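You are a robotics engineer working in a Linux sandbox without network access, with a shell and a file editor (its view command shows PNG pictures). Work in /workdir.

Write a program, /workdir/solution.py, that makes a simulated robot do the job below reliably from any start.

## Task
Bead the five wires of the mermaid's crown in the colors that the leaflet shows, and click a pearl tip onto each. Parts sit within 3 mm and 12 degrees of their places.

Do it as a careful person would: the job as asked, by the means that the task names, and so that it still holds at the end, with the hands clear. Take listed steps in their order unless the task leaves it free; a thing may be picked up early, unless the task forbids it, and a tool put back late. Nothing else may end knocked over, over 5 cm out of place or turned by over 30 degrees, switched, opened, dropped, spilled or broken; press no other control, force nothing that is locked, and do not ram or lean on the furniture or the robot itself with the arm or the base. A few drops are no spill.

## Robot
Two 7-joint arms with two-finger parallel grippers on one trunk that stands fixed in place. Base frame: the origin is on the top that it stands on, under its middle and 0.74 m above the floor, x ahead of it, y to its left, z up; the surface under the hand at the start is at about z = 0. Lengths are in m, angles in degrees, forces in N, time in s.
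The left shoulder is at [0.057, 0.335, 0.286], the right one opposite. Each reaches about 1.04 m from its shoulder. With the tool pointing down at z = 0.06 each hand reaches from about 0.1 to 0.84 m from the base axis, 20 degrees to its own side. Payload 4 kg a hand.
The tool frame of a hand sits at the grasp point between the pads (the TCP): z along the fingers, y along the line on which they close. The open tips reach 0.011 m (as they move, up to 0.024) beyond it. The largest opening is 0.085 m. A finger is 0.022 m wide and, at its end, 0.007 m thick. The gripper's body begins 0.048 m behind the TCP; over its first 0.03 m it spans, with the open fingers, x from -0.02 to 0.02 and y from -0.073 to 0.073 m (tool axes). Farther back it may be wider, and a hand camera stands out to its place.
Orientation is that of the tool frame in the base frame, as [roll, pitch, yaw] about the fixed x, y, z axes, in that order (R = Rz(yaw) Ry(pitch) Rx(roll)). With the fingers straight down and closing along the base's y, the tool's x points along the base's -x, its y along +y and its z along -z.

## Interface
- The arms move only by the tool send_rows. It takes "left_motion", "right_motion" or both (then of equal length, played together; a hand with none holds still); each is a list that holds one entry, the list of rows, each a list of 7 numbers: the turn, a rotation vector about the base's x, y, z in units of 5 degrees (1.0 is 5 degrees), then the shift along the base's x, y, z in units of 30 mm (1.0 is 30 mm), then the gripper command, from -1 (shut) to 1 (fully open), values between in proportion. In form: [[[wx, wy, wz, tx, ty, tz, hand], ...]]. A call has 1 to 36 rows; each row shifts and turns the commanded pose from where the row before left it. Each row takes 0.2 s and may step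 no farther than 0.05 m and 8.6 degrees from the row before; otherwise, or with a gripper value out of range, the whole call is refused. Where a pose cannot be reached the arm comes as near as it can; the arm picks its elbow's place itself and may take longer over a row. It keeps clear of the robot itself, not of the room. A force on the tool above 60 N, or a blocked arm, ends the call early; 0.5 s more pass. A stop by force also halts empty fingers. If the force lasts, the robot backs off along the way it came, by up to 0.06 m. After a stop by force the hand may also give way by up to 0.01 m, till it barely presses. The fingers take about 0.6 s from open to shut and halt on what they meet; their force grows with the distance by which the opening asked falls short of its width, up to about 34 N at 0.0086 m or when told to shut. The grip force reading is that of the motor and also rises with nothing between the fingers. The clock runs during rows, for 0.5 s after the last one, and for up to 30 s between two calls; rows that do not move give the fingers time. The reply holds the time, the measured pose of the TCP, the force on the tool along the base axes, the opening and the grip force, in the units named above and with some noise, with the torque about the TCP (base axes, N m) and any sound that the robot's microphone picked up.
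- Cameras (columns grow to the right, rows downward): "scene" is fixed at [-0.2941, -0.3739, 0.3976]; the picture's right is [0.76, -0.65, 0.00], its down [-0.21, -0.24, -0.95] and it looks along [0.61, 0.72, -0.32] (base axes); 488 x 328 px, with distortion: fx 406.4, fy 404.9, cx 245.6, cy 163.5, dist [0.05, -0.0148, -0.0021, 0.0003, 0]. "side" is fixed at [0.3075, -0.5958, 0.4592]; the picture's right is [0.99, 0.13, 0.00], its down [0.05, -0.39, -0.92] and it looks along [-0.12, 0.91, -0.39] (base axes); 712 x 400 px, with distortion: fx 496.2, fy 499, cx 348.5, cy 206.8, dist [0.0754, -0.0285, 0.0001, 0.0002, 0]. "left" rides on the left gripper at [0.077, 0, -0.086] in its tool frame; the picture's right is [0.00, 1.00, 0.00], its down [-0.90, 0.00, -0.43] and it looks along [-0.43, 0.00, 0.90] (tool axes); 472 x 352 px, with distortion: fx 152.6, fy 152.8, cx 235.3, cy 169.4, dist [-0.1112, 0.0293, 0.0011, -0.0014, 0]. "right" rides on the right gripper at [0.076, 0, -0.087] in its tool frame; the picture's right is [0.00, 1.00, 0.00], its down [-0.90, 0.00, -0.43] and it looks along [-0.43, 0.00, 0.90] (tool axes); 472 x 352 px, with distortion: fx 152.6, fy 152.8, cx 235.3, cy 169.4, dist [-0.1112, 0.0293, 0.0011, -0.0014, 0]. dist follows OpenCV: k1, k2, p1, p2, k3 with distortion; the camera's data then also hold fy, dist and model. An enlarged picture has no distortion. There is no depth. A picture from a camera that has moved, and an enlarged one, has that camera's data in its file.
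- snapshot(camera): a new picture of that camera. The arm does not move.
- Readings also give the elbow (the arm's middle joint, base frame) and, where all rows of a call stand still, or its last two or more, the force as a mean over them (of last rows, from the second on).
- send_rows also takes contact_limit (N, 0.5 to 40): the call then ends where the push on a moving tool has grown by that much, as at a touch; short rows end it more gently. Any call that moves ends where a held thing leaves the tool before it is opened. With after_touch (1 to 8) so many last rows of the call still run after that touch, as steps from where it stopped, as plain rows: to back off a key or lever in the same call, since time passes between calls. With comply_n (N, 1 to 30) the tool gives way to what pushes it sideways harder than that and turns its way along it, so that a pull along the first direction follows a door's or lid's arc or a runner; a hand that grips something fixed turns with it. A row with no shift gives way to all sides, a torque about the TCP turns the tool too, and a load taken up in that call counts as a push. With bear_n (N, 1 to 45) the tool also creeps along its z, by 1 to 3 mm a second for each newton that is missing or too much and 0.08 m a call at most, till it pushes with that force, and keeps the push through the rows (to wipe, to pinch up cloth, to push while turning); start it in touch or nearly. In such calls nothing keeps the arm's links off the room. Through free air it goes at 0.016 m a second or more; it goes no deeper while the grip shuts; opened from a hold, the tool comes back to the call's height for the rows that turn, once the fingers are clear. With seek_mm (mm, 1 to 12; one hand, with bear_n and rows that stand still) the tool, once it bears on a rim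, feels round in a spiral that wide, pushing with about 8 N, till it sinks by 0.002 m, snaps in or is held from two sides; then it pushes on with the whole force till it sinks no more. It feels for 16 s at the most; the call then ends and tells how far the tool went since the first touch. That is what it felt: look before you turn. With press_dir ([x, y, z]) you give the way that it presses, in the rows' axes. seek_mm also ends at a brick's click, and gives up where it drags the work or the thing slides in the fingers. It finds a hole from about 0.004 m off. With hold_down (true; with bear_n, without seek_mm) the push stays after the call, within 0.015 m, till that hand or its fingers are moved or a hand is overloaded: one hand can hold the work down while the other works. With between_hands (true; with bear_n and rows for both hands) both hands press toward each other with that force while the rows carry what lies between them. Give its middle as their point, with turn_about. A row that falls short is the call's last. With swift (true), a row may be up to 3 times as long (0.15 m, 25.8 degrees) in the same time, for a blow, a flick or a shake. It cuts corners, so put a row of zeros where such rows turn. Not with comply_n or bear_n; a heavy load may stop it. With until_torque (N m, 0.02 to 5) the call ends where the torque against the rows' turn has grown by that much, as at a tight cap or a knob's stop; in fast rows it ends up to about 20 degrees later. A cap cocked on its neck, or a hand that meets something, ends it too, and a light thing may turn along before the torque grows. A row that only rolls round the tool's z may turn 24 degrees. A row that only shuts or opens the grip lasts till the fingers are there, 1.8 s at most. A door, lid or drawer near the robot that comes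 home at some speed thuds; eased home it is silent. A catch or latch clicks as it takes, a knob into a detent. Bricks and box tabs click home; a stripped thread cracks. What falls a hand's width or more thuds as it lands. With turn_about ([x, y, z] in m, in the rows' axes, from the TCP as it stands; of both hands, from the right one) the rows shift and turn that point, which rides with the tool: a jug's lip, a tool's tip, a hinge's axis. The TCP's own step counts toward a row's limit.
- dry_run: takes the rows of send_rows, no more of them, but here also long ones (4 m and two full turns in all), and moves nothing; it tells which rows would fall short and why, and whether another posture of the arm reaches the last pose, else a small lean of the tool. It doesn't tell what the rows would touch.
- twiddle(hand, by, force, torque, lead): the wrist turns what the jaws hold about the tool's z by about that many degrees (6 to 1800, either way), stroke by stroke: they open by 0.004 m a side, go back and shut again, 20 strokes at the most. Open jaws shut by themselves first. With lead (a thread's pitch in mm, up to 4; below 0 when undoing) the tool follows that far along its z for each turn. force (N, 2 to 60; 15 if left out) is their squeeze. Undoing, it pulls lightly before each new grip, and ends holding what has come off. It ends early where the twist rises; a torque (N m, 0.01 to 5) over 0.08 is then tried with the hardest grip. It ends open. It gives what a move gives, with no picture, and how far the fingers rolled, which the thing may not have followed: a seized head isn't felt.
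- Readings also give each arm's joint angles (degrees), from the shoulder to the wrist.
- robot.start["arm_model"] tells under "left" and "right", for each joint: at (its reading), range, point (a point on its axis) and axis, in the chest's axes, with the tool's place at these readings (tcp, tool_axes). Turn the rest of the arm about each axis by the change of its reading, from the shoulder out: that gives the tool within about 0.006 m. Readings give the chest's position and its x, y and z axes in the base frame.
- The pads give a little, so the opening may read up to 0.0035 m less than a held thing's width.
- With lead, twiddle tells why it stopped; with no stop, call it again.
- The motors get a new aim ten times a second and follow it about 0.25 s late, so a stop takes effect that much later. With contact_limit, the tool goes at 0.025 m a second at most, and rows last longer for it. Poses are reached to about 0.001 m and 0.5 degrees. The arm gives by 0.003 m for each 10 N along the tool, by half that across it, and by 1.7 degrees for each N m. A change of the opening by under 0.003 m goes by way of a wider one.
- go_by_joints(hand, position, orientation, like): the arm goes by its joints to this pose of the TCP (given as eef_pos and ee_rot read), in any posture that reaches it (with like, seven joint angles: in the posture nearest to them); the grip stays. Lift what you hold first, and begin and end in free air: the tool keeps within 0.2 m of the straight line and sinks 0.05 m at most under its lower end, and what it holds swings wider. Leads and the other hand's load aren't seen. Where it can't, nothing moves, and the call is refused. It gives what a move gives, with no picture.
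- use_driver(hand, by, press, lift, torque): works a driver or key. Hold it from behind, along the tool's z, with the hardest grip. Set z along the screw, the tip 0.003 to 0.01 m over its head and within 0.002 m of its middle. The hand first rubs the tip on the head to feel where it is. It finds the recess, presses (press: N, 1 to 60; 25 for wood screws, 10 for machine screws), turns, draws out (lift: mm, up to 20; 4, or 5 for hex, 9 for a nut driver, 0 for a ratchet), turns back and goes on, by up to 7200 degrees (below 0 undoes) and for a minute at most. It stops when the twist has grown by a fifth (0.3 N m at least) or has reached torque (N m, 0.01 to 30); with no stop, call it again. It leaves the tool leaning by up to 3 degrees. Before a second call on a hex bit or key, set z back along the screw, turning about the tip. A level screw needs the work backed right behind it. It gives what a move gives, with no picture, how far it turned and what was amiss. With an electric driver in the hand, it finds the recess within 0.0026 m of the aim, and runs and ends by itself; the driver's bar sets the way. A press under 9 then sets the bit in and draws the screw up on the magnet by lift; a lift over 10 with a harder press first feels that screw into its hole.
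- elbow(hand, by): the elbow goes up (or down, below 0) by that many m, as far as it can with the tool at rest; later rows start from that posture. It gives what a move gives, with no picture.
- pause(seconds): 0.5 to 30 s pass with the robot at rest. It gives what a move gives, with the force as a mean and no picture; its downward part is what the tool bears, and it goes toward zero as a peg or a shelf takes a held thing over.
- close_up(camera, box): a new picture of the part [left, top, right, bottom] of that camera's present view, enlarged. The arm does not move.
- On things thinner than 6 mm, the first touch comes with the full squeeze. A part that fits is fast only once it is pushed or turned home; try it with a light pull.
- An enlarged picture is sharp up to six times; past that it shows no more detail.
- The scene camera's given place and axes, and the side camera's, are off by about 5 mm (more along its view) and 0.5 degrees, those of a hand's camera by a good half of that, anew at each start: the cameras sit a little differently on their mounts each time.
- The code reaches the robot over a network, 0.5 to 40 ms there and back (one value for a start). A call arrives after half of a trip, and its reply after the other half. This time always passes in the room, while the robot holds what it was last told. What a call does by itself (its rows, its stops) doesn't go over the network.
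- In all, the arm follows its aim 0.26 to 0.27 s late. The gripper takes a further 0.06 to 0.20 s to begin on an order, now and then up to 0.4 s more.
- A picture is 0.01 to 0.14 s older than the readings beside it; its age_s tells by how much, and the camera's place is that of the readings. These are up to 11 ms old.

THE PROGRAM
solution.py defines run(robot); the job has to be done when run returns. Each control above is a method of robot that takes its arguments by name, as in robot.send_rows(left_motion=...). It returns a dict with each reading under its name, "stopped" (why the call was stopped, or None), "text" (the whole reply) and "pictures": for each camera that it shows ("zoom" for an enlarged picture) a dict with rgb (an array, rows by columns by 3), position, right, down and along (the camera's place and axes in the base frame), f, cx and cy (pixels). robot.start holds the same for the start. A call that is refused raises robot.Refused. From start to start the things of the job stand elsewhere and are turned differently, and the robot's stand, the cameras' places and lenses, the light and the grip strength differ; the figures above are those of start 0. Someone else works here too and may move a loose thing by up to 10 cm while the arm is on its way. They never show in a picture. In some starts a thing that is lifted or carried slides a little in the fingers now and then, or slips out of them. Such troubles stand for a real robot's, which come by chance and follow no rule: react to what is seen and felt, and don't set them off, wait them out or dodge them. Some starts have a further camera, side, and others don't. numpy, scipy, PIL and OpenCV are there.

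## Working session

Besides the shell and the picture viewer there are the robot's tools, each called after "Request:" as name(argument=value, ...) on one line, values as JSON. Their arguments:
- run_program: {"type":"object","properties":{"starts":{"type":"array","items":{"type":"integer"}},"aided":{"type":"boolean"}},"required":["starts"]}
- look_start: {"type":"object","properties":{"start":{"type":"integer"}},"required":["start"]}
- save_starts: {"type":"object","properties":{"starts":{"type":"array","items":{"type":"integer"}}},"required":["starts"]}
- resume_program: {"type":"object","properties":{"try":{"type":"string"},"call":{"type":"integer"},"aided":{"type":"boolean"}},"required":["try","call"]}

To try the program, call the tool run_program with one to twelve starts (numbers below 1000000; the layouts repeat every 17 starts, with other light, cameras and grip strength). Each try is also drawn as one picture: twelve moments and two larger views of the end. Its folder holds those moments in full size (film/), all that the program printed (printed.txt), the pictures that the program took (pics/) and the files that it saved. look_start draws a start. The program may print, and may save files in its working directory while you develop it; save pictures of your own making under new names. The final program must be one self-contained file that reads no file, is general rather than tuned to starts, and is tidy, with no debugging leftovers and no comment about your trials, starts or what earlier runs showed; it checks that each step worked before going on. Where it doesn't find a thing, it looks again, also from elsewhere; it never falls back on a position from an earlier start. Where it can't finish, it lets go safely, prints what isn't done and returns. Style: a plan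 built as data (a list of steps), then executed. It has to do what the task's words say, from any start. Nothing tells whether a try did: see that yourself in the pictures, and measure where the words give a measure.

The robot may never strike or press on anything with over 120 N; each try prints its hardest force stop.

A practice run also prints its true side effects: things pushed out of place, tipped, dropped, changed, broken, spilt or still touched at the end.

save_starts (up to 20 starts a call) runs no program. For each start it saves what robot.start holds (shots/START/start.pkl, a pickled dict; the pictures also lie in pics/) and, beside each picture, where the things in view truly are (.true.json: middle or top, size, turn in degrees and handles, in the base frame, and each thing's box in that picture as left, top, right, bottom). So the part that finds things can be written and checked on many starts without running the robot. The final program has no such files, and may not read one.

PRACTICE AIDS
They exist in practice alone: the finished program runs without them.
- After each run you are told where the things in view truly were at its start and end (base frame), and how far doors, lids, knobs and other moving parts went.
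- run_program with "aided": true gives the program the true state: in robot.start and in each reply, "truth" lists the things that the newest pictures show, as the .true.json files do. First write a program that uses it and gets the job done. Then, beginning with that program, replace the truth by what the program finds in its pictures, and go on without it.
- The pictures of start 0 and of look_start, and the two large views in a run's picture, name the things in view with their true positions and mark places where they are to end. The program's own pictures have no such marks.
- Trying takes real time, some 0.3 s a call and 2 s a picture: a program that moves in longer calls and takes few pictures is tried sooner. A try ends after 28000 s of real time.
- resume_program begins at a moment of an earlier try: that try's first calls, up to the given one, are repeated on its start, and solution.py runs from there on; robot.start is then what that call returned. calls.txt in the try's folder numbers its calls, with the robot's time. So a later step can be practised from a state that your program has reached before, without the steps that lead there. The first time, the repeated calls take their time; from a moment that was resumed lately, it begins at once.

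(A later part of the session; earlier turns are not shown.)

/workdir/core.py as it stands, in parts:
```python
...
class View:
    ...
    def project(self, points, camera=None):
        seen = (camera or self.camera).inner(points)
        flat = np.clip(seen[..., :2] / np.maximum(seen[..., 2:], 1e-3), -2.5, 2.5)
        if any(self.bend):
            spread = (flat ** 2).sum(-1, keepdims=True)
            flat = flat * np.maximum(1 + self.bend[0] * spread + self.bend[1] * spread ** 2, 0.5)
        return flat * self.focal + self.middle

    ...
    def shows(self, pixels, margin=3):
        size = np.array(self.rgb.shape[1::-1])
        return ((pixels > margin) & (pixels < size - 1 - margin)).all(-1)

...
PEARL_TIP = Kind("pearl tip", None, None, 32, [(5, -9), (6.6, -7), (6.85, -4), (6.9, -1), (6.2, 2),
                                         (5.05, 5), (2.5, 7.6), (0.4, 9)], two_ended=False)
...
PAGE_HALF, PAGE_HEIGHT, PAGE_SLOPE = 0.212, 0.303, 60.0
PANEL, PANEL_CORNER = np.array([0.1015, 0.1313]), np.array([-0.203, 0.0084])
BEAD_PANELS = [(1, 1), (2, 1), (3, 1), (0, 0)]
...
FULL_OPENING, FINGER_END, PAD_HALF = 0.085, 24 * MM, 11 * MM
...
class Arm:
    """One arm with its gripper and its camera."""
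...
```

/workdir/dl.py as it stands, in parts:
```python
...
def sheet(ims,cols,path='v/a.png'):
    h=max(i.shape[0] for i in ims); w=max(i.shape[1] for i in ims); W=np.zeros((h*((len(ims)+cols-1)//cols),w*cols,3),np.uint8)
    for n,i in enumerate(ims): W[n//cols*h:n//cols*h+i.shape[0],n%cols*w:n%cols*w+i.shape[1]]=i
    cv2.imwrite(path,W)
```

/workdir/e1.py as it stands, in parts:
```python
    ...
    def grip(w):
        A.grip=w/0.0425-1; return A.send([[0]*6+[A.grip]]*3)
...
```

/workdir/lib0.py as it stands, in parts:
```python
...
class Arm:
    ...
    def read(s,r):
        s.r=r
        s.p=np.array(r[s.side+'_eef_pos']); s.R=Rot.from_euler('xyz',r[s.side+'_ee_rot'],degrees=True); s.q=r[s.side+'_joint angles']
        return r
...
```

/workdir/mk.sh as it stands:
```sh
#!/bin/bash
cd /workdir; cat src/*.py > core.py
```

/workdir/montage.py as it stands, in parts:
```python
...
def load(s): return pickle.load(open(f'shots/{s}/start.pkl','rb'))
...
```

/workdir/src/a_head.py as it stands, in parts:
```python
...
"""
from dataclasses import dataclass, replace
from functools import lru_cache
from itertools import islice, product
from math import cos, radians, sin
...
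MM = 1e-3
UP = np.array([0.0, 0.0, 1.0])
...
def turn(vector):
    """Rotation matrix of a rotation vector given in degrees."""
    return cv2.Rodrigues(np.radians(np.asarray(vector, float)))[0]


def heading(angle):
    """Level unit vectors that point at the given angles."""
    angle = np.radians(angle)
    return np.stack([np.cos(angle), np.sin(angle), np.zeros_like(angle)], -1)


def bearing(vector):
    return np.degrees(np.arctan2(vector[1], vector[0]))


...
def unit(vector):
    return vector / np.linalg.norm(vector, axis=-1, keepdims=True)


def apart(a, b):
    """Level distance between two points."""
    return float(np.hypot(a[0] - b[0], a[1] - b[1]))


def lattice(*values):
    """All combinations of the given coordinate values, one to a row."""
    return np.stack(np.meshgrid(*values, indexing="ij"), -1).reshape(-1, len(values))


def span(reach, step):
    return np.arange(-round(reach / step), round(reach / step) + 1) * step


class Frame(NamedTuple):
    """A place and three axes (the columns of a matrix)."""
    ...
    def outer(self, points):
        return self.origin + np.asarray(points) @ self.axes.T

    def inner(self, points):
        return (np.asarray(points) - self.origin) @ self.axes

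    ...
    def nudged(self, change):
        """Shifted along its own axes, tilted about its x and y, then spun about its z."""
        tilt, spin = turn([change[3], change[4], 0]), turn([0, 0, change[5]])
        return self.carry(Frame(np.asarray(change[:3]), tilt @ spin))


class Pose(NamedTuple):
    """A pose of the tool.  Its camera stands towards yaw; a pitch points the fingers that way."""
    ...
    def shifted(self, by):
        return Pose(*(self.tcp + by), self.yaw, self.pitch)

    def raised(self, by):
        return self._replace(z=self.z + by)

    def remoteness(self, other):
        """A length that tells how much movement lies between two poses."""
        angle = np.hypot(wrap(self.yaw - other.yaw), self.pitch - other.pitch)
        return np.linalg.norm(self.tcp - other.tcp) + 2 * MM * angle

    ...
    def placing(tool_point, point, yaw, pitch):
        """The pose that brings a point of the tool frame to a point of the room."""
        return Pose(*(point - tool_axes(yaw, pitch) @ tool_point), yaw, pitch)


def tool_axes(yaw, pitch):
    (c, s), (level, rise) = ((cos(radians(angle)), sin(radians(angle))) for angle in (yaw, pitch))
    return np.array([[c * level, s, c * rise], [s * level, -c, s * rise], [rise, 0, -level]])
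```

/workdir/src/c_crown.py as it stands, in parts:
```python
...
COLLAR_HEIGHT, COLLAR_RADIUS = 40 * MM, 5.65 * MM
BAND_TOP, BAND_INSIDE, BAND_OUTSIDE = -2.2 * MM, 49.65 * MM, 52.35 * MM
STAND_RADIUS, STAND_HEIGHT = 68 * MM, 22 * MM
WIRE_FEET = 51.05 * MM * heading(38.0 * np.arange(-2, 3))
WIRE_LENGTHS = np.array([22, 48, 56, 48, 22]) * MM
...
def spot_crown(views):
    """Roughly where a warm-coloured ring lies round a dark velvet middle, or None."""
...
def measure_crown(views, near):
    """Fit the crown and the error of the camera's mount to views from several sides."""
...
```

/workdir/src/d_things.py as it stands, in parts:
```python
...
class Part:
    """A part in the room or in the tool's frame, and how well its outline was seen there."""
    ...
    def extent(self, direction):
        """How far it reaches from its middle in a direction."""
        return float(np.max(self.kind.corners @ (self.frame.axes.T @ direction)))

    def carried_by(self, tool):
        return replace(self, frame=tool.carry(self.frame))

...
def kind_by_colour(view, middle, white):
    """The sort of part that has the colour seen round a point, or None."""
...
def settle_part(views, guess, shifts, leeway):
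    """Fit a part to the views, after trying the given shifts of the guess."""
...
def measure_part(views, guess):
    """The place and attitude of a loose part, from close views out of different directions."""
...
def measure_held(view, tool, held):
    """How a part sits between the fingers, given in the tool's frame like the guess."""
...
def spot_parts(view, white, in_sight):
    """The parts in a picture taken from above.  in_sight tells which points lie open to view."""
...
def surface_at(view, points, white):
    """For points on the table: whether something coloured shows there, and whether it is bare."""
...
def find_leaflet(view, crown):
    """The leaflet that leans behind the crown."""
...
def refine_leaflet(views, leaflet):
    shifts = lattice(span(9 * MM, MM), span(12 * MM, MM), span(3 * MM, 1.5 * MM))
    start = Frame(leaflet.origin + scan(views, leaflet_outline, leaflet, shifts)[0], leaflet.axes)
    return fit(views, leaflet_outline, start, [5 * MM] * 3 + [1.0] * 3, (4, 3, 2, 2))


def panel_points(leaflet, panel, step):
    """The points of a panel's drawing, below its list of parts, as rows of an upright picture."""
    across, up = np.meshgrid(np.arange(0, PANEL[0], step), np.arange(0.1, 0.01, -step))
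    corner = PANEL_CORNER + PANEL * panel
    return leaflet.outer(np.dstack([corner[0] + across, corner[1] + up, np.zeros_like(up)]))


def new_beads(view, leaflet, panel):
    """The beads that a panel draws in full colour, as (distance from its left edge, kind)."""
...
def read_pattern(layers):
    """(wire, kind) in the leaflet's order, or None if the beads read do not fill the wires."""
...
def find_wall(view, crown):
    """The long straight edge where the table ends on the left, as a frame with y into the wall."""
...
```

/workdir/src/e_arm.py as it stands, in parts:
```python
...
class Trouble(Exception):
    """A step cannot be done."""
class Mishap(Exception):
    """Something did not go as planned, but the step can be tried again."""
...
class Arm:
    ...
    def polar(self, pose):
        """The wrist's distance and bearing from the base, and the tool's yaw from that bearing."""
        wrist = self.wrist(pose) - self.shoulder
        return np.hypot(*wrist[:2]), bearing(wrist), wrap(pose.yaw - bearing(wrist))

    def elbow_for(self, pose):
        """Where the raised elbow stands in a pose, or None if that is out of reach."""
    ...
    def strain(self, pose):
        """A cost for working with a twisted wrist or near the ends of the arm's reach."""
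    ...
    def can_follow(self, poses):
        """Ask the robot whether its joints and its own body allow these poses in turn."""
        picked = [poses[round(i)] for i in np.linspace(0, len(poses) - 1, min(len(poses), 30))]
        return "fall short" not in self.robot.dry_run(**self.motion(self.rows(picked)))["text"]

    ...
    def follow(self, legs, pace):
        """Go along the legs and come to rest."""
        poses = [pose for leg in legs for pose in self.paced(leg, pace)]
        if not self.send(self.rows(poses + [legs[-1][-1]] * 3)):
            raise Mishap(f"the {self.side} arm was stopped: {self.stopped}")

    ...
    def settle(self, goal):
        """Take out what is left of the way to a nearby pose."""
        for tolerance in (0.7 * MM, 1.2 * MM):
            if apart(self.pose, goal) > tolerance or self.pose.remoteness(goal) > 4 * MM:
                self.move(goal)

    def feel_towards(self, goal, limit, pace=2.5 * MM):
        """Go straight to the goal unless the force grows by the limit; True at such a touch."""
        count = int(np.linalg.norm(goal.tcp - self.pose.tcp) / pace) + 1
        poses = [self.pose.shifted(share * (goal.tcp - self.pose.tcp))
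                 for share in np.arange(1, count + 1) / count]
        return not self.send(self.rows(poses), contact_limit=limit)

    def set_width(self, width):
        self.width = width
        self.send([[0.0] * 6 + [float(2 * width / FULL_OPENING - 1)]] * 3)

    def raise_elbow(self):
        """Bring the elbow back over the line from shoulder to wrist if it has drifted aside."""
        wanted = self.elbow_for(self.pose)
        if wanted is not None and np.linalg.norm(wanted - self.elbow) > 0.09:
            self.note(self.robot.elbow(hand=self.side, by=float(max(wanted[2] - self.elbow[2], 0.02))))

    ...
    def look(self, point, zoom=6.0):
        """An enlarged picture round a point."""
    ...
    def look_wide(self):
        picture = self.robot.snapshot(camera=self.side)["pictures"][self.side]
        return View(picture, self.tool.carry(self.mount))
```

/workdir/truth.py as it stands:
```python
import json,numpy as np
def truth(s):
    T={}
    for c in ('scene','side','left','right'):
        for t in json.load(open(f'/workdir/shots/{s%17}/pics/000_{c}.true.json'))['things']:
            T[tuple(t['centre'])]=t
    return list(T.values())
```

```bash
cd /workdir && sed -i 's/^from itertools import islice, product/from heapq import heapify, heappop, heappush, merge\nfrom itertools import islice, product/' src/a_head.py
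cat > src/f_room.py <<'E'


# ---------------------------------------------------------------- obstacles and routes
# Most obstacles are upright posts, given as (x, y, radius, bottom, top).

TRUNK = ([(0, 0, 0.055, 0, 0.095), (0, 0, 0.03, 0, 0.22), (-0.05, 0, 0.05, 0, 0.9)]
         + [(x, 0, 0.032, 0, 0.113) for x in (-0.08, -0.04, 0.025, 0.048)])
TABLE_CELL = 0.01
TABLE = lattice(np.arange(0.03, 0.7, TABLE_CELL), span(0.8, TABLE_CELL), [PART_LEVEL])
CLUTTER_HEIGHT, MAT_HEIGHT = 0.065, 5 * MM


class Obstacles:
    """What stands in the way at one moment."""

    def __init__(self, posts, leaflet, wall):
        self.posts, self.leaflet, self.wall = np.array(posts, np.float32).T, leaflet, wall

    def gaps(self, points):
        """How far each point is from the nearest obstacle."""
        x, y, radius, bottom, top = self.posts
        places = points.astype(np.float32)[..., None]
        level = np.sqrt((places[..., 0, :] - x) ** 2 + (places[..., 1, :] - y) ** 2) - radius
        upright = np.maximum(bottom - places[..., 2, :], places[..., 2, :] - top)
        gaps = np.where((level > 0) & (upright > 0), np.sqrt(level ** 2 + upright ** 2),
                        np.maximum(level, upright)).min(-1)
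        if self.wall:
            gaps = np.minimum(gaps, -self.wall.inner(points)[..., 1])
        if self.leaflet:
            right, _, before = np.moveaxis(self.leaflet.inner(points), -1, 0)
            over = points[..., 2] - PAGE_HEIGHT * sin(radians(PAGE_SLOPE))
            behind = (points - self.leaflet.origin) @ np.cross(UP, self.leaflet.axes[:, 0])
            own = np.maximum.reduce([abs(right) - PAGE_HALF, before, over])
            next_in_line = np.maximum.reduce([1.8 * PAGE_HALF - right, before - 0.02, over])
            gaps = np.minimum.reduce([gaps, own, next_in_line, 0.2 - behind])
        return gaps

    def clearance(self, arm, pose, width, held=None):
        """The least gap that an arm leaves in a pose; below zero if it cannot take it."""
        elbow = arm.elbow_for(pose)
        if elbow is None:
            return -1.0
        balls = arm.balls(pose, width, elbow)
        if held:
            balls = np.vstack([balls, [*pose.frame.outer(held.middle), 10 * MM]])
        bulk = balls[balls[:, 3] > 12 * MM]
        return min(np.min(self.gaps(balls[:, :3]) - balls[:, 3]),
                   np.min(bulk[:, 2] - bulk[:, 3]) - MAT_HEIGHT)

    def tightness(self, move):
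        """A cost for how little room a move leaves on the way down from its hover."""
        gaps = []
        for rise in (0, 7 * MM, 20 * MM, move.hover.z - move.pose.z):
            gaps.append(self.clearance(move.arm, move.pose.raised(rise), move.width))
            if gaps[-1] < 0:
                return np.inf
        return 2 * max(0.0, 1 - min(gaps[1:]) / (7 * MM))

    def open_to(self, eye, points, margin):
        """Whether the lines of sight from the eye to the points pass every obstacle by the margin."""
        steps = np.r_[np.arange(0, 0.13, 0.01), np.arange(0.13, 0.36, 0.03)]
        points = np.asarray(points)[..., None, :]
        steps = np.minimum(steps[:, None], np.linalg.norm(eye - points, axis=-1, keepdims=True))
        return self.gaps(points + steps * unit(eye - points)).min(-1) > margin

    def routes(self, arm, start, goal):
        """Ways (lists of legs) that go up, across and down again, the better ones first."""
        def gap(poses):
            return min(self.clearance(arm, pose, width, arm.held) for pose in poses)

        width = max(arm.opening, arm.width)
        found, lowest = [], max(min(start.z, goal.z), 0.04)
        for height in lowest + np.r_[0:0.12:0.02, 0.12:0.32:0.04]:
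            rise, sink = (pose._replace(z=max(pose.z, height)) for pose in (start, goal))
            arc = arm.arc(rise, sink)
            across = gap(arc[1:-1] or arc[-1:])
            upright = [low.raised(by) for low, high in ((start, rise), (goal, sink))
                       for by in np.arange(high.z - low.z, 0.005, -0.02)]
            if across > 0 and gap(upright or arc[-1:]) > 0:
                found.append((height - 20 * min(across, 14 * MM), [[start, rise], arc, [sink, goal]]))
                if across > 14 * MM:
                    break
        return [legs for _, legs in sorted(found, key=lambda entry: entry[0])]


class Room:
    """All that is known of the table and the things on it."""

    def __init__(self, arms):
        self.arms = arms
        self.crown = self.leaflet = self.wall = None
        self.stacks = [[] for _ in WIRE_FEET]
        self.parts = []
        self.coloured, self.bare = np.zeros((2, len(TABLE)), bool)

    def stack_height(self, wire):
        return sum(kind.height for kind in self.stacks[wire])

    def crown_posts(self, bare_wire):
        x, y, z = self.crown.origin
        posts = [(x, y, STAND_RADIUS, 0, STAND_HEIGHT), (x, y, BAND_OUTSIDE, 0, z + BAND_TOP)]
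        posts += [(*place[:2], 12 * MM, 0, 9 * MM) for place in self.crown.outer(BRACKETS)]
        for wire, (x, y, z) in enumerate(self.crown.outer(WIRE_FEET)):
            if wire != bare_wire:
                width = max([COLLAR_RADIUS] + [kind.radius for kind in self.stacks[wire]])
                posts += [(x, y, width, 0, z + self.stack_height(wire)),
                          (x, y, 2 * MM, 0, z + WIRE_LENGTHS[wire])]
        return posts

    def obstacles(self, loose=True, but=None, bare_wire=None, other_than=None):
        """The obstacles: with or without loose things, less one part or wire, with an idle arm."""
        posts = TRUNK + (self.crown_posts(bare_wire) if self.crown else [])
        for arm in self.arms:
            posts += [(*arm.shoulder[:2], 0.052, 0, 0.2), (*arm.shoulder[:2], 0.088, 0.15, 0.42)]
            if other_than not in (None, arm):
                upper = np.linspace([*arm.shoulder, 0.07], [*arm.elbow, 0.07], 6)
                posts += [(x, y, r, z - r, z + r)
                          for x, y, z, r in np.vstack([upper, arm.balls(arm.pose, arm.opening, arm.elbow)])
                          if r > 6 * MM]
        if loose:
            posts += [(*part.middle[:2], part.kind.radius + 2 * MM, 0, part.kind.height + MAT_HEIGHT)
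                      for part in self.parts if part is not but]
            posts += [(x, y, 0.9 * TABLE_CELL, 0, CLUTTER_HEIGHT) for x, y, _ in TABLE[self.coloured]]
        return Obstacles(posts, self.leaflet, self.wall)

    def take_in(self, view, white):
        """Bring the parts, the clutter and the bare places up to date from a picture from above."""
        fixed, eye = self.obstacles(loose=False), view.camera.origin

        def in_sight(point):
            return point[0] > TABLE[0, 0] - TABLE_CELL and fixed.open_to(eye, point, MM)

        seen = spot_parts(view, white, in_sight)
        kept = [part for part in self.parts
                if not (view.shows(view.project(part.middle), 25) and fixed.open_to(eye, part.middle, 6 * MM))]
        self.parts = []
        for part in sorted(kept + seen, key=lambda part: -part.score):
            if all(apart(part.middle, other.middle) > 11 * MM for other in self.parts):
                self.parts.append(part)
        cells = np.flatnonzero(view.shows(view.project(TABLE), 6))
        cells = cells[fixed.open_to(eye, TABLE[cells], 6 * MM)]
        self.coloured[cells], self.bare[cells] = surface_at(view, TABLE[cells], white)
        for part in self.parts:
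            self.coloured &= np.linalg.norm((TABLE - part.middle)[:, :2], axis=1) > 16 * MM

    def free_spots(self):
        """Places in the middle of a bare patch, well away from everything."""
        patches = self.bare.reshape(len(np.unique(TABLE[:, 0])), -1).astype(np.uint8)
        spots = TABLE[cv2.erode(patches, np.ones((3, 3)), borderValue=0).ravel() > 0] * [1, 1, 0]
        spots = spots[(np.round(spots[:, :2] / TABLE_CELL) % 2 == 0).all(1)]
        return spots[self.obstacles().gaps(spots) > 0.025]
E
cat > src/g_plan.py <<'E'


# ---------------------------------------------------------------- choosing moves

YAWS, PITCH_RANGE = range(0, 360, 15), (-42, 62)
RELAY_COST, SWITCH_COST = 2.0, 0.4


class Move(NamedTuple):
    """An arm comes to the hover and goes down to the pose, with its fingers this wide apart."""
    cost: float
    arm: Arm
    pose: Pose
    hover: Pose
    width: float
    held: Part = None
    onto_wire: bool = False


def cheapest_first(moves, surcharge):
    """The possible moves by rising cost; a surcharge is worked out only when its turn comes."""
    queue = [(move.cost, index, False, move) for index, move in enumerate(moves) if move.cost < np.inf]
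    heapify(queue)
    while queue:
        cost, index, complete, move = heappop(queue)
        if complete:
            yield move._replace(cost=cost)
        elif (extra := surcharge(move)) < np.inf:
            heappush(queue, (cost + extra, index, True, move))


def lowest_corner(pitch):
    """The corner of the pads that hangs lowest at a pitch, in the tool's frame."""
    return np.array([-np.sign(pitch) * PAD_HALF, 0, FINGER_END])


def upward(pitch):
    """The room's upward direction in the tool's frame."""
    return tool_axes(0, pitch)[2]


def thickness(held):
    across = np.array([0.0, 1.0, 0.0])
    return held.extent(across) + held.extent(-across)


class Planner:
    """Lists the ways to look at, pick up and put down a part."""

    def __init__(self, room):
        self.room = room
        self.busy = None
        self.failed_grasps = []

    def effort(self, arm, pose, eagerness=0.5):
        way = eagerness * arm.pose.remoteness(pose) if arm is self.busy else SWITCH_COST + eagerness * 0.4
        return arm.strain(pose) + way

    def vantages(self, arm, point, earlier, obstacles):
        """Poses with a clear, close view of a point, from another side than the earlier views."""
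        sight = np.array([-sin(radians(19)), 0, cos(radians(19))])
        sides = [unit(view.camera.origin - point) for view in earlier]
        moves = []
        for far, yaw, pitch in product((0.18, 0.26), YAWS, range(-30, 46, 15)):
            pose = Pose.placing(arm.mount.origin + far * sight, point, yaw, pitch)
            if all(-pose.frame.axes @ sight @ side < cos(radians(32)) for side in sides):
                cost = self.effort(arm, pose, 3) + 10 * far + abs(pitch) / 90
                moves.append(Move(cost, arm, pose, pose, arm.width))

        def hindrance(move):
            eye = move.pose.frame.outer(arm.mount.origin)
            clear = (obstacles.clearance(arm, move.pose, arm.width) > 12 * MM
                     and obstacles.open_to(eye, point + 12 * MM * unit(eye - point), 5 * MM))
            return 0 if clear else np.inf

        return cheapest_first(moves, hindrance)

    def overlooks(self, point):
        """Poses high over a point of the table."""
        poses = [(Pose(point[0] - 0.02 + x, point[1] + y, 0.35, 0, 0), 12 * np.hypot(x, y))
                 for x, y in product((0, 0.04, 0.08, 0.12, -0.05), (0, -0.06, 0.06, -0.12))]
        moves = [Move(off + self.effort(arm, pose, 0) + abs(pose.y - arm.shoulder[1]), arm, pose, pose, FULL_OPENING)
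                 for arm in self.room.arms for pose, off in poses if pose.x > 0.17]
        obstacles = self.room.obstacles()
        return cheapest_first(moves, lambda move: 0 if obstacles.clearance(
            move.arm, move.pose, move.width) > 0.02 else np.inf)

    @staticmethod
    def grips(part):
        """(yaw, pitch, how the part would lie in the tool's frame) for the ways to take it."""
        upright = part.tilt < 8
        turns = (0, 180, 90, 270) if part.tilt > 60 else (0, 180)
        yaws = YAWS if upright else bearing(part.axis) + np.array(turns)
        reach = part.extent(-UP) - (2 * MM if upright else 1.2 * MM)
        for pitch in range(-40, 41, 8) if upright else range(-40, 61, 5):
            corner, up = lowest_corner(pitch), upward(pitch)
            for x in {-np.clip(0.35 * pitch, -8.5, 8.5) * MM} | set(() if upright else span(6 * MM, 3 * MM)):
                depth = (reach - (x - corner[0]) * up[0]) / -up[2]
                for yaw in yaws if depth > 1.5 * MM else ():
                    axes = turn([0, 0, yaw]) if upright else part.frame.axes
                    frame = Frame(np.array([x, 0, FINGER_END - depth]), tool_axes(yaw, pitch).T @ axes)
                    yield yaw, pitch, Part(part.kind, frame)

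    def grasps(self, part, wire):
        """Ways to pick up a part, reckoning with what each leaves to be done."""
        obstacles, onward, moves = self.room.obstacles(but=part), {}, []
        spots = self.room.free_spots()
        for yaw, pitch, held in self.grips(part):
            pose = Pose.placing(held.middle, part.middle, yaw, pitch)
            hover, width = pose.raised(0.03), thickness(held)
            cost = abs(pitch) / 60 + 1.5 * sum(failed.remoteness(pose) < 0.06 and apart(failed, pose) < 0.015
                                               for failed in self.failed_grasps)
            for arm in self.room.arms:
                effort = cost + self.effort(arm, pose)
                moves += [Move(effort + extra, arm, pose, hover, width + spare, held)
                          for spare, extra in ((10 * MM, 0), (5 * MM, 1))]

        def surcharge(move):
            tightness = obstacles.tightness(move)
            if tightness == np.inf:
                return tightness
            key = (move.arm.side, *np.round(move.held.middle, 4), *np.round(move.held.axis, 2))
            if key not in onward:
                outlets = self.outlets(move.arm, move.held, wire, move.pose, obstacles, spots)
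                onward[key] = next((outlet.cost for outlet in outlets), np.inf)
            return tightness + onward[key]

        return cheapest_first(moves, surcharge)

    def outlets(self, arm, held, wire, start, obstacles, spots):
        """Ways to let go of a held part: on its wire, or on the table for a better grip."""
        return merge(cheapest_first(self.threadings(arm, held, wire, start), obstacles.tightness),
                     cheapest_first(self.set_downs(arm, held, wire, start, spots), obstacles.tightness),
                     key=lambda move: move.cost)

    def threadings(self, arm, held, wire, start):
        axis = held.axis * (np.sign(held.axis @ upward(10)) if held.kind.two_ended else 1)
        pitch = np.degrees(np.arctan2(axis[0], -axis[2]))
        if abs(axis[1]) > sin(radians(12)) or not PITCH_RANGE[0] - 6 < pitch < PITCH_RANGE[1]:
            return []
        mouth = held.middle - axis * held.kind.height / 2
        foot = arm.crown.outer(WIRE_FEET[wire])
        levels = [(self.room.stack_height(wire), 0)]
        if held.kind is not PEARL_TIP:
            levels += [(levels[0][0] + 4 * MM, 0.5), (WIRE_LENGTHS[wire] - 7 * MM, 1.2)]
        moves = []
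        for yaw in YAWS:
            pose = Pose.placing(mouth, foot, yaw, pitch)
            hover = pose.raised(WIRE_LENGTHS[wire] + 9 * MM)
            cost = arm.strain(pose.raised(levels[0][0])) + start.remoteness(hover) + (pitch / 30) ** 2
            moves += [Move(cost + extra, arm, pose.raised(level), hover, thickness(held) + 7 * MM, held, True)
                      for level, extra in levels]
        return moves

    @staticmethod
    def landings(held):
        """(cost, pitch, height of its middle, stands) for standing a held part up or laying it down."""
        standing, lying = [], []
        for pitch in range(PITCH_RANGE[0], PITCH_RANGE[1] + 1, 2):
            up = upward(pitch)
            tilt = held.carried_by(Frame(np.zeros(3), tool_axes(0, pitch))).tilt
            height = max(held.extent(-up), (held.middle - lowest_corner(pitch)) @ up)
            drop = height - held.extent(-up)
            if drop < 6 * MM and tilt < 22:
                standing.append((tilt / 15 + drop / (4 * MM), pitch, height, True))
            elif drop < 6 * MM and abs(tilt - 90) < 10:
                lying.append((3 + abs(tilt - 90) / 15 + drop / (4 * MM) + abs(pitch) / 90, pitch, height, False))
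        return [min(found) for found in (standing, lying) if found]

    def set_downs(self, arm, held, wire, start, spots):
        def next_effort(spot, other):
            poses = (Pose(*place, bearing(place - other.shoulder), 0)
                     for place in (spot + 0.025 * UP, other.crown.outer(WIRE_FEET[wire]) + 0.03 * UP))
            return sum(map(other.strain, poses)) + SWITCH_COST * (other is not arm)

        costs = [2 * apart(spot, start) + 2 * apart(spot, self.room.crown.origin)
                 + min(next_effort(spot, other) for other in self.room.arms) for spot in spots]
        moves = []
        for extra, pitch, height, stands in self.landings(held):
            reachable = ((costs[index], spots[index]) for index in np.argsort(costs))
            for (cost, spot), yaw in product(islice(reachable, 0, 90, 2), YAWS[::2]):
                pose = Pose.placing(held.middle, spot + height * UP, yaw, pitch)
                cost += RELAY_COST + extra + arm.strain(pose) + start.remoteness(pose)
                if not stands:
                    again = Pose(*pose.tcp, bearing(pose.frame.axes @ held.axis), -15)
                    cost += 2 * min(other.strain(again) for other in self.room.arms)
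                moves.append(Move(cost, arm, pose, pose.raised(0.03), thickness(held) + 10 * MM, held))
        return moves
E
cat > src/h_job.py <<'E'


# ---------------------------------------------------------------- doing the job

LOOKOUTS = [Pose(0.3, y, 0.4, 0, 0) for y in (0.08, 0.28, -0.12)]
CROWN_VIEWS = [(0, 0, 0.15), (-80, 15, 0.13), (-80, -10, 0.09), (0, -20, 0.09), (0, 30, 0.09),
               (80, 0, 0.09), (80, 20, 0.15)]
TILES = [(x, y, 0) for y, xs in ((0.19, (0.17, -0.02, -0.21)), (-0.19, (0.17, -0.02, -0.21))) for x in xs]
ATTEMPTS = 10


class Step(NamedTuple):
    action: str
    wire: int = None
    kind: Kind = None

    def __str__(self):
        where = "" if self.wire is None else f" on wire {self.wire + 1}"
        return self.action.replace("_", " ") + (f" the {self.kind.name}" if self.kind else "") + where


class Job:
    """The steps of the job.  One arm works at a time while the other waits high up."""

    def __init__(self, robot):
        self.arms = self.left, self.right = Arm(robot, "left"), Arm(robot, "right")
        self.room = Room(self.arms)
        self.planner = Planner(self.room)
        self.pattern, self.doubts = [], []

    # ---- getting about

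    def travel(self, arm, goal):
        """Go to a pose by a clear route, with the other arm parked; False if there is none."""
        if self.planner.busy not in (None, arm):
            self.park(self.planner.busy)
        obstacles = self.room.obstacles(other_than=arm)

        def ways():
            yield from obstacles.routes(arm, arm.pose, goal)[:2]
            for far in (0.36, 0.5):
                between = Pose(*arm.shoulder[:2] + far * heading(arm.polar(goal)[1] / 2)[:2], 0.32, 0, 0)
                for out, back in zip(obstacles.routes(arm, arm.pose, between), obstacles.routes(arm, between, goal)):
                    yield out + back

        for legs in islice(ways(), 4):
            if arm.can_follow([pose for leg in legs for pose in leg]):
                self.planner.busy = arm
                arm.follow(legs, 0.03 if arm.held else 0.045)
                arm.raise_elbow()
                return True
        return False

    def take_first(self, moves, purpose):
        """Go to the hover of the first move that can be reached, and return that move."""
        for move in islice(moves, 12):
            if not move.arm.held:
                move.arm.width = move.width
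            if self.travel(move.arm, move.hover):
                return move
        raise Mishap(f"there is no clear way to {purpose}")

    def park(self, arm):
        self.planner.busy = None
        for y in (0.26, 0.2) if arm is self.left else (-0.33, -0.27):
            if self.travel(arm, Pose(0.4, y, 0.66, 0, 45)):
                self.planner.busy = None
                return
        self.planner.busy = arm
        raise Trouble(f"the {arm.side} arm finds no way back")

    # ---- finding things

    def raise_arms(self):
        """Both hands go up and towards the middle before they turn, as walls may be near."""
        for arm, swing in ((self.right, 0), (self.left, -12)):
            lifted = arm.pose._replace(z=max(arm.pose.z, 0.4))
            inward = Pose(*arm.shoulder[:2] + 0.34 * heading(swing)[:2], 0.4, swing + arm.polar(lifted)[2], 0)
            arm.follow([[arm.pose, lifted], arm.arc(lifted, inward)], 0.045)
        self.park(self.right)

    def view_crown(self, arm, near):
        """Measure the crown from several sides, which also sets the arm's camera right."""
        middle = np.array([near[0], near[1], 0.05])
        between_pads = np.array([0, 0, 17 * MM])
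        sight, views = unit(between_pads - arm.mount.origin), []
        for twist, pitch, far in CROWN_VIEWS:
            pose = Pose.placing(between_pads + far * sight, middle, bearing(middle - arm.shoulder) + twist, pitch)
            if arm.strain(pose) < np.inf and self.travel(arm, pose):
                views.append(arm.look(middle, (0.13 + far) / 0.06))
        found = measure_crown(views, middle) if len(views) > 2 else None
        if not found or found.score < 0.6:
            return None
        arm.crown, arm.mount = found.frame, arm.mount.nudged(found.mount_change)
        return found

    def view_leaflet(self, near, aside=0.0):
        """Find the leaflet and the wall; returns a view of the leaflet, or None."""
        if not self.travel(self.left, Pose(near[0] + 0.05, near[1] - 0.03 + aside, 0.38, 0, 25)):
            return None
        wide = self.left.look_wide()
        self.room.wall = find_wall(wide, near) or self.room.wall
        found = find_leaflet(wide, near)
        close = self.left.look(found.frame.outer([0, PANEL[1], 0]), 2.0)
        found = refine_leaflet([wide, close], found.frame)
        if found.score < 0.4:
            return None
        self.room.leaflet = found.frame
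        return close

    def find_crown(self):
        views = []
        for lookout in LOOKOUTS:
            if self.travel(self.left, lookout):
                views.append(self.left.look_wide())
                near = spot_crown(views)
                if near is None:
                    continue
                self.room.wall = find_wall(views[-1], near)
                self.room.leaflet = find_leaflet(views[-1], near).frame
                if self.view_crown(self.left, near):
                    self.room.crown = self.left.crown
                    return
        raise Trouble("the crown is not to be seen")

    def read_leaflet(self):
        for aside in (0.0, -0.05, 0.05):
            view = self.view_leaflet(self.room.crown.origin, aside)
            if view:
                leaflet = self.room.leaflet
                views = [self.left.look(panel_points(leaflet, panel, 0.01).mean((0, 1)), 4.0) if aside else view
                         for panel in BEAD_PANELS]
                self.pattern = read_pattern([new_beads(view, leaflet, panel)
                                             for view, panel in zip(views, BEAD_PANELS)])
                if self.pattern:
                    return
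        raise Trouble("the leaflet cannot be read")

    def survey(self, point):
        """Look down on the table round a point and note what lies there."""
        arm = self.take_first(self.planner.overlooks(point), "look over the table").arm
        for aside in (-0.1, 0.1):
            self.room.take_in(arm.look(np.array([point[0], point[1] + aside, 0]), 4.5), arm.white)

    def survey_table(self):
        for tile in TILES:
            if tile[1] < 0 and not self.right.crown:
                if not any(self.view_crown(self.right, self.room.crown.origin) for _ in range(2)):
                    raise Trouble("the right hand's camera does not see the crown")
            self.planner.able = [arm for arm in self.arms if arm.crown]
            self.survey(self.room.crown.origin + tile)

    def seek(self, kind):
        """The likeliest part of a kind; the table is searched again if none is known."""
        def trust(part):
            doubts = sum(apart(part.middle, place) < 0.012 for place in self.doubts)
            arm = self.planner.busy
            return part.score - 0.2 * doubts - (0.4 * apart(part.middle, arm.shoulder) if arm else 0.15) + 0.15

        shifts = [(0, 0, 0), (0.08, 0.09, 0), (-0.07, -0.09, 0)]
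        places = (self.room.crown.origin + shift + tile for shift in shifts for tile in TILES)
        while True:
            known = [part for part in self.room.parts if part.kind is kind
                     and sum(apart(part.middle, place) < 0.012 for place in self.doubts) < 4]
            if known:
                return max(known, key=trust)
            place = next(places, None)
            if place is None:
                raise Trouble(f"no {kind.name} is to be found")
            with suppress(Mishap):
                self.survey(place)

    def look_closely(self, arm, point, earlier, obstacles):
        self.take_first(self.planner.vantages(arm, point, earlier, obstacles), "look closely")
        return arm.look(point)

    def inspect(self, arm, part):
        """Measure a loose part from two sides, or three if that leaves doubt."""
        obstacles, views = self.room.obstacles(but=part), []
        for enough in (np.inf, 0.62, 0.45):
            views.append(self.look_closely(arm, part.middle, views, obstacles))
            if len(views) > 1:
                found = measure_part(views, part)
                coloured = [kind_by_colour(view, found.middle, arm.white) is part.kind for view in views]
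                if found.score > enough and any(coloured):
                    part.frame = found.frame
                    return
                if found.score < 0.3:
                    break
        raise Mishap(f"the {part.kind.name} is not where it was")

    # ---- handling parts

    def fetch(self, kind, wire):
        """Pick up a part of a kind; returns the arm that holds it."""
        part = self.seek(kind)
        self.last_place = part.middle
        self.doubts.append(part.middle)
        likely = next(self.planner.grasps(part, wire), None)
        self.inspect(likely.arm if likely else min(self.arms, key=lambda arm: abs(apart(arm.shoulder, part.middle) - 0.4)), part)
        grasp = self.take_first(self.planner.grasps(part, wire), f"the {kind.name}")
        arm = grasp.arm
        self.planner.failed_grasps.append(grasp.pose)
        arm.settle(grasp.hover)
        if arm.feel_towards(grasp.pose, 4):
            arm.move(arm.pose.raised(MM))
            if arm.pose.z - grasp.pose.z > MAT_HEIGHT + 2 * MM:
                raise Mishap(f"the fingers met something on the way to the {kind.name}")
        middle = arm.tool.inner(part.middle) * [1, 0, 1]
        arm.set_width(0)
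        if abs(arm.opening - thickness(grasp.held)) > 3 * MM:
            arm.set_width(max(grasp.width, arm.opening + 4 * MM))
            raise Mishap(f"the fingers did not close on the {kind.name}")
        self.room.parts.remove(part)
        arm.held = Part(kind, Frame(middle, grasp.held.frame.axes))
        arm.move(grasp.hover)
        self.doubts.pop()
        self.planner.failed_grasps.pop()
        return arm

    def check_hold(self, arm):
        found = measure_held(arm.look(arm.tool.outer(arm.held.middle)), arm.tool, arm.held)
        if found.score > 0.3:
            arm.held = found

    def bring(self, arm, wire):
        """Carry the held part over its wire, or over a free spot if it needs a better grip."""
        obstacles, spots = self.room.obstacles(), self.room.free_spots()
        for _ in range(5):
            self.check_hold(arm)
            outlets = self.planner.outlets(arm, arm.held, wire, arm.pose, obstacles, spots)
            move = next(outlets, None)
            if move and arm.pose.remoteness(move.hover) < 0.014:
                arm.settle(move.hover)
                return move
            self.take_first(chain([move] if move else [], outlets), f"put down the {arm.held.kind.name}")
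        raise Mishap(f"the {arm.held.kind.name} does not keep still in the fingers")

    def let_go(self, move):
        """Open the fingers and go back up; returns the part as it was left."""
        arm = move.arm
        part, arm.held = arm.held.carried_by(arm.tool), None
        arm.set_width(move.width)
        arm.move(arm.pose._replace(z=max(move.hover.z, arm.pose.z + 0.03)))
        return part

    def set_down(self, move):
        arm = move.arm
        arm.feel_towards(move.pose.raised(8 * MM), 3, 4 * MM)
        if not arm.stopped:
            arm.feel_towards(move.pose.raised(-2 * MM), 3, 1.2 * MM)
        part = self.let_go(move)
        self.room.parts.append(Part(part.kind, Frame(part.middle, np.eye(3) if part.tilt < 30 else part.frame.axes), 2.0))

    def slide_on(self, move, wire):
        """Feed the held part onto its wire, trying a little to each side if it meets the end."""
        arm = move.arm
        entered = move.hover.z - 11.5 * MM
        along = heading(move.pose.yaw)
        for aside in (0 * along, 1.8 * MM * along, -1.8 * MM * along):
            arm.settle(move.hover.shifted(aside))
            arm.feel_towards(move.pose.shifted(aside), 5)
            if arm.pose.z < entered:
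                return
            arm.move(move.hover.shifted(aside))
        raise Mishap(f"the {arm.held.kind.name} does not find wire {wire + 1}")

    def press_home(self, move):
        """Press a pearl tip on until it clicks or holds against a light pull."""
        arm = move.arm
        for force in (15, 22, 30):
            arm.feel_towards(arm.pose._replace(z=move.pose.z - 8 * MM), force, 1.2 * MM)
            if "snap" in arm.report or arm.pose.z < move.pose.z + 1.5 * MM:
                return
        arm.move(move.hover)
        raise Mishap("the pearl tip does not click")

    def sits_on(self, wire, kind, height):
        """Whether a part is seen on a wire with its underside at a height over the collar."""
        arm = self.planner.busy
        middle = arm.crown.outer(WIRE_FEET[wire]) + (height + kind.height / 2) * UP
        shifts = lattice(span(MM, 0.5 * MM), span(MM, 0.5 * MM), span(2 * MM, 0.5 * MM))
        views = []
        while len(views) < 3:
            views.append(self.look_closely(arm, middle, views, self.room.obstacles(bare_wire=wire))
                         if views else arm.look(middle))
            found = settle_part(views[-1:], Part(kind, Frame(middle, np.eye(3))), shifts, [0.5 * MM] * 3 + [3, 3, 10])
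            if found.score > 0.4 and kind_by_colour(views[-1], found.middle, arm.white) is kind:
                return True
        return False

    def recover(self):
        """After a mishap: get the fingers clear and see anew what lies where."""
        arm = self.planner.busy
        if arm and arm.held and arm.opening > 6 * MM:
            return
        if arm and arm.held:
            self.last_place, arm.held = arm.pose.tcp, None
        if arm:
            arm.move(arm.pose.raised(0.03))
        self.survey(self.last_place)

    def mount(self, wire, kind):
        for _ in range(ATTEMPTS):
            try:
                arm = next((arm for arm in self.arms if arm.held), None) or self.fetch(kind, wire)
                move = self.bring(arm, wire)
                if not move.onto_wire:
                    self.set_down(move)
                    continue
                self.slide_on(move, wire)
                if kind is PEARL_TIP:
                    self.press_home(move)
                self.last_place = self.let_go(move).middle
                if not self.sits_on(wire, kind, self.room.stack_height(wire)):
                    raise Mishap(f"the {kind.name} is not on wire {wire + 1}")
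                self.room.stacks[wire].append(kind)
                return
            except Mishap as mishap:
                print(f"Trying again: {mishap}.")
                with suppress(Mishap):
                    self.recover()
        raise Trouble("it went wrong too often")


def run(robot):
    job = Job(robot)
    for step in (job.raise_arms, job.find_crown, job.read_leaflet, job.survey_table):
        step()
    for wire, kind in job.pattern + [(wire, PEARL_TIP) for wire in range(5)]:
        job.mount(wire, kind)
    job.park(job.planner.busy)
E
python - <<'E'
p='/workdir/src/a_head.py'; s=open(p).read()
s=s.replace("from dataclasses","from contextlib import suppress\nfrom dataclasses").replace("import islice, product","import chain, islice, product"); open(p,'w').write(s)
p='/workdir/src/c_crown.py'; s=open(p).read()
s=s.replace("WIRE_FEET =","BRACKETS = np.array([[0, 79, 0], [0, -79, 0]]) * MM\nWIRE_FEET =",1); open(p,'w').write(s)
p='/workdir/src/g_plan.py'; s=open(p).read()
s=s.replace("for arm in self.room.arms for pose, off in poses if pose.x > 0.17]","for arm in self.room.arms if arm.crown for pose, off in poses if pose.x > 0.17]"); open(p,'w').write(s)
p='/workdir/src/h_job.py'; s=open(p).read()
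s=s.replace("            self.planner.able = [arm for arm in self.arms if arm.crown]\n",""); open(p,'w').write(s)
E
./mk.sh; python -c "import core"; python - <<'E'
import json
t=json.load(open('/workdir/shots/0/pics/000_side.true.json')); print(t['things'][-1]); print({k:v for k,v in t.items() if k!='things'})
E
```

```text
{'name': 'pearl tip', 'centre': [0.203, 0.071, 0.007], 'size': [0.014, 0.014, 0.018], 'yaw': -74.0, 'tilt': 88, 'foot_top_z': [-0.002, 0.015], 'box': [334, 296, 345, 305]}
{'time_s': 0.0}
```

```bash
cd /workdir && cat > t_plan.py <<'E'
from t_leaf import *
from truth import truth
import time,sys
store=pickle.load(open('v/leaf.pkl','rb'))
COL={'purp':(200,0,160),'teal':(180,160,0),'yell':(0,200,240),'pink':(160,80,255),'gree':(0,170,0),'pear':(255,255,255)}
def draw(room,k=700):
    im=np.full((int(.72*k),int(1.4*k),3),120,np.uint8); px=lambda p:(int((0.8-p[1])*k),int((0.7-p[0])*k))
    g=room.obstacles(loose=False).gaps(TABLE)
    for p,c,b,gg in zip(TABLE,room.coloured,room.bare,g):
        col=(0,0,200) if c else (60,60,60) if gg<0 else (170,190,170) if b else None
        if col: cv2.circle(im,px(p),3,col,-1)
    for p in room.free_spots(): cv2.circle(im,px(p),2,(255,0,0),-1)
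    for p in room.parts: cv2.circle(im,px(p.middle),6,COL[p.kind.name[:4]],-1); cv2.circle(im,px(p.middle),7,(0,0,0),1)
    return im
def build(s):
    V,A,C=views(f'runs/009_start{s}',{'left':mount(s)}); T=[v for v in V if 4<v.zoom<4.4 and v.pose.z>0.3 and abs(v.pose.pitch)<5]
    c,LF,W=store[s]; room=Room((A['left'],A['right'])); room.crown=Frame(c,turn([0,0,171])); room.leaflet=LF; room.wall=W
    for a in room.arms: a.crown=room.crown
    for v in T: room.take_in(v,A[v.side].white)
    return room
if __name__=='__main__':
    ims=[]; R={}
    for s in (0,1,3,4,5,6,7,9,14,15):
        t=time.time(); room=build(s); R[s]=(room.parts,room.coloured,room.bare)
        print(s,round(time.time()-t,1),{k:sum(p.kind.name[:4]==k for p in room.parts) for k in COL},len(room.free_spots()),room.coloured.sum(),round(min(p.score for p in room.parts),2))
        if s in (0,3,7,14): ims.append(draw(room))
    sheet(ims,2)
E
python t_plan.py
```

```text
Traceback (most recent call last):
  File "/workdir/t_plan.py", line 24, in <module>
    t=time.time(); room=build(s); R[s]=(room.parts,room.coloured,room.bare)
                        ~~~~~^^^
  File "/workdir/t_plan.py", line 16, in build
    V,A,C=views(f'runs/009_start{s}',{'left':mount(s)}); T=[v for v in V if 4<v.zoom<4.4 and v.pose.z>0.3 and abs(v.pose.pitch)<5]
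          ~~~~~^^^^^^^^^^^^^^^^^^^^^^^^^^^^^^^^^^^^^^^^
  File "/workdir/dl.py", line 18, in views
    v=View(pic,a.tool.carry(a.mount)); v.side=a.side; v.call=i; v.zoom=v.focal[0]/a.wide_view.focal[0]; v.pose=a.pose; v.tool=a.tool; v.opening=a.opening; out.append(v)
                                                                                  ^^^^^^^^^^^
AttributeError: 'Arm' object has no attribute 'wide_view'
```

View /workdir/v/a.png

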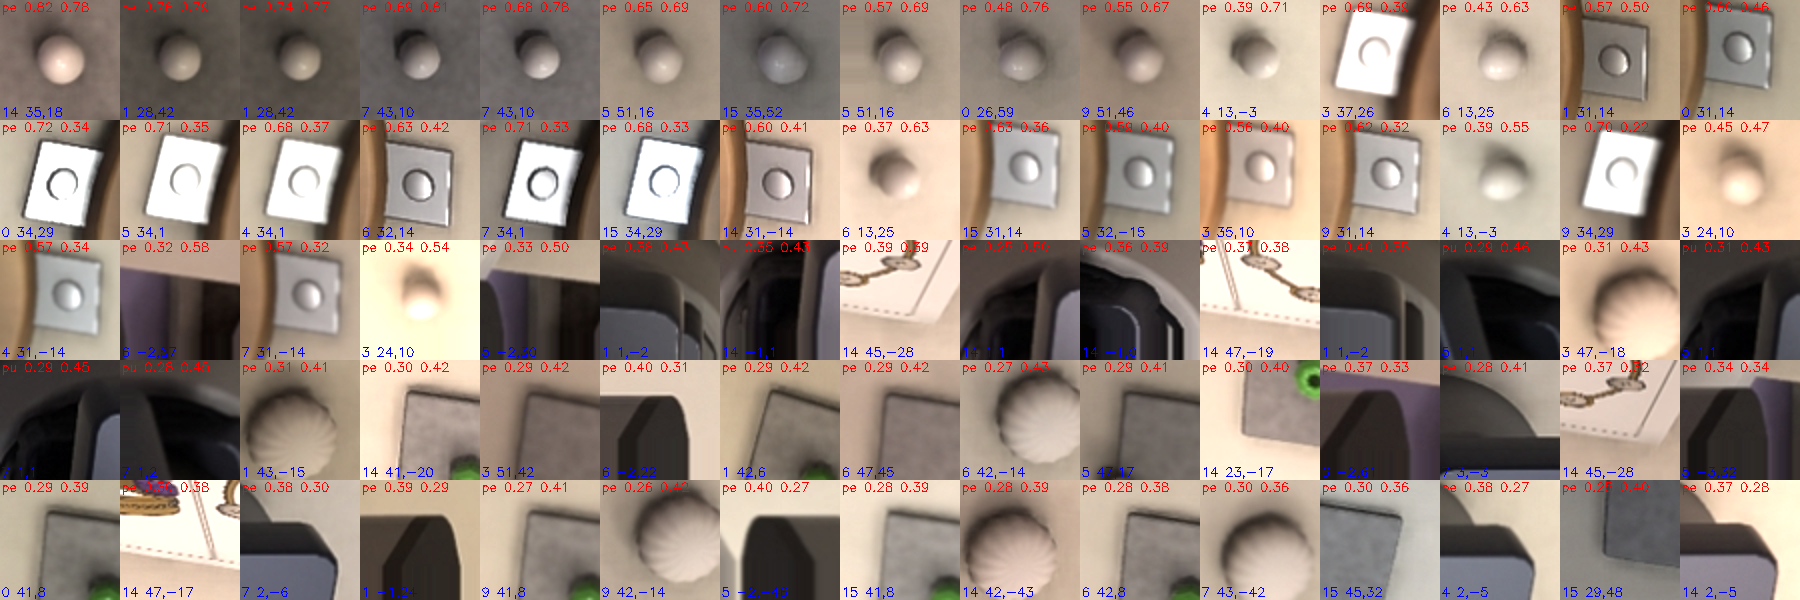

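```bash
cd /workdir && sed -i 's/a.wide_view/a.lens/' dl.py && python t_plan.py
```

```text
0 3.9 {'purp': 4, 'teal': 3, 'yell': 4, 'pink': 1, 'gree': 3, 'pear': 5} 531 52 0.5
1 4.1 {'purp': 4, 'teal': 3, 'yell': 4, 'pink': 1, 'gree': 3, 'pear': 5} 505 60 0.48
3 3.8 {'purp': 4, 'teal': 3, 'yell': 4, 'pink': 1, 'gree': 3, 'pear': 5} 612 50 0.46
4 3.9 {'purp': 4, 'teal': 3, 'yell': 4, 'pink': 1, 'gree': 3, 'pear': 5} 473 51 0.47
5 4.0 {'purp': 4, 'teal': 3, 'yell': 4, 'pink': 1, 'gree': 3, 'pear': 5} 463 39 0.46
6 4.1 {'purp': 4, 'teal': 3, 'yell': 4, 'pink': 1, 'gree': 3, 'pear': 5} 495 59 0.5
7 4.0 {'purp': 4, 'teal': 3, 'yell': 4, 'pink': 1, 'gree': 3, 'pear': 5} 491 56 0.53
9 3.7 {'purp': 4, 'teal': 3, 'yell': 4, 'pink': 1, 'gree': 3, 'pear': 5} 536 44 0.43
14 4.1 {'purp': 4, 'teal': 3, 'yell': 4, 'pink': 1, 'gree': 3, 'pear': 5} 454 61 0.55
15 4.0 {'purp': 4, 'teal': 3, 'yell': 4, 'pink': 1, 'gree': 3, 'pear': 5} 510 72 0.49
```

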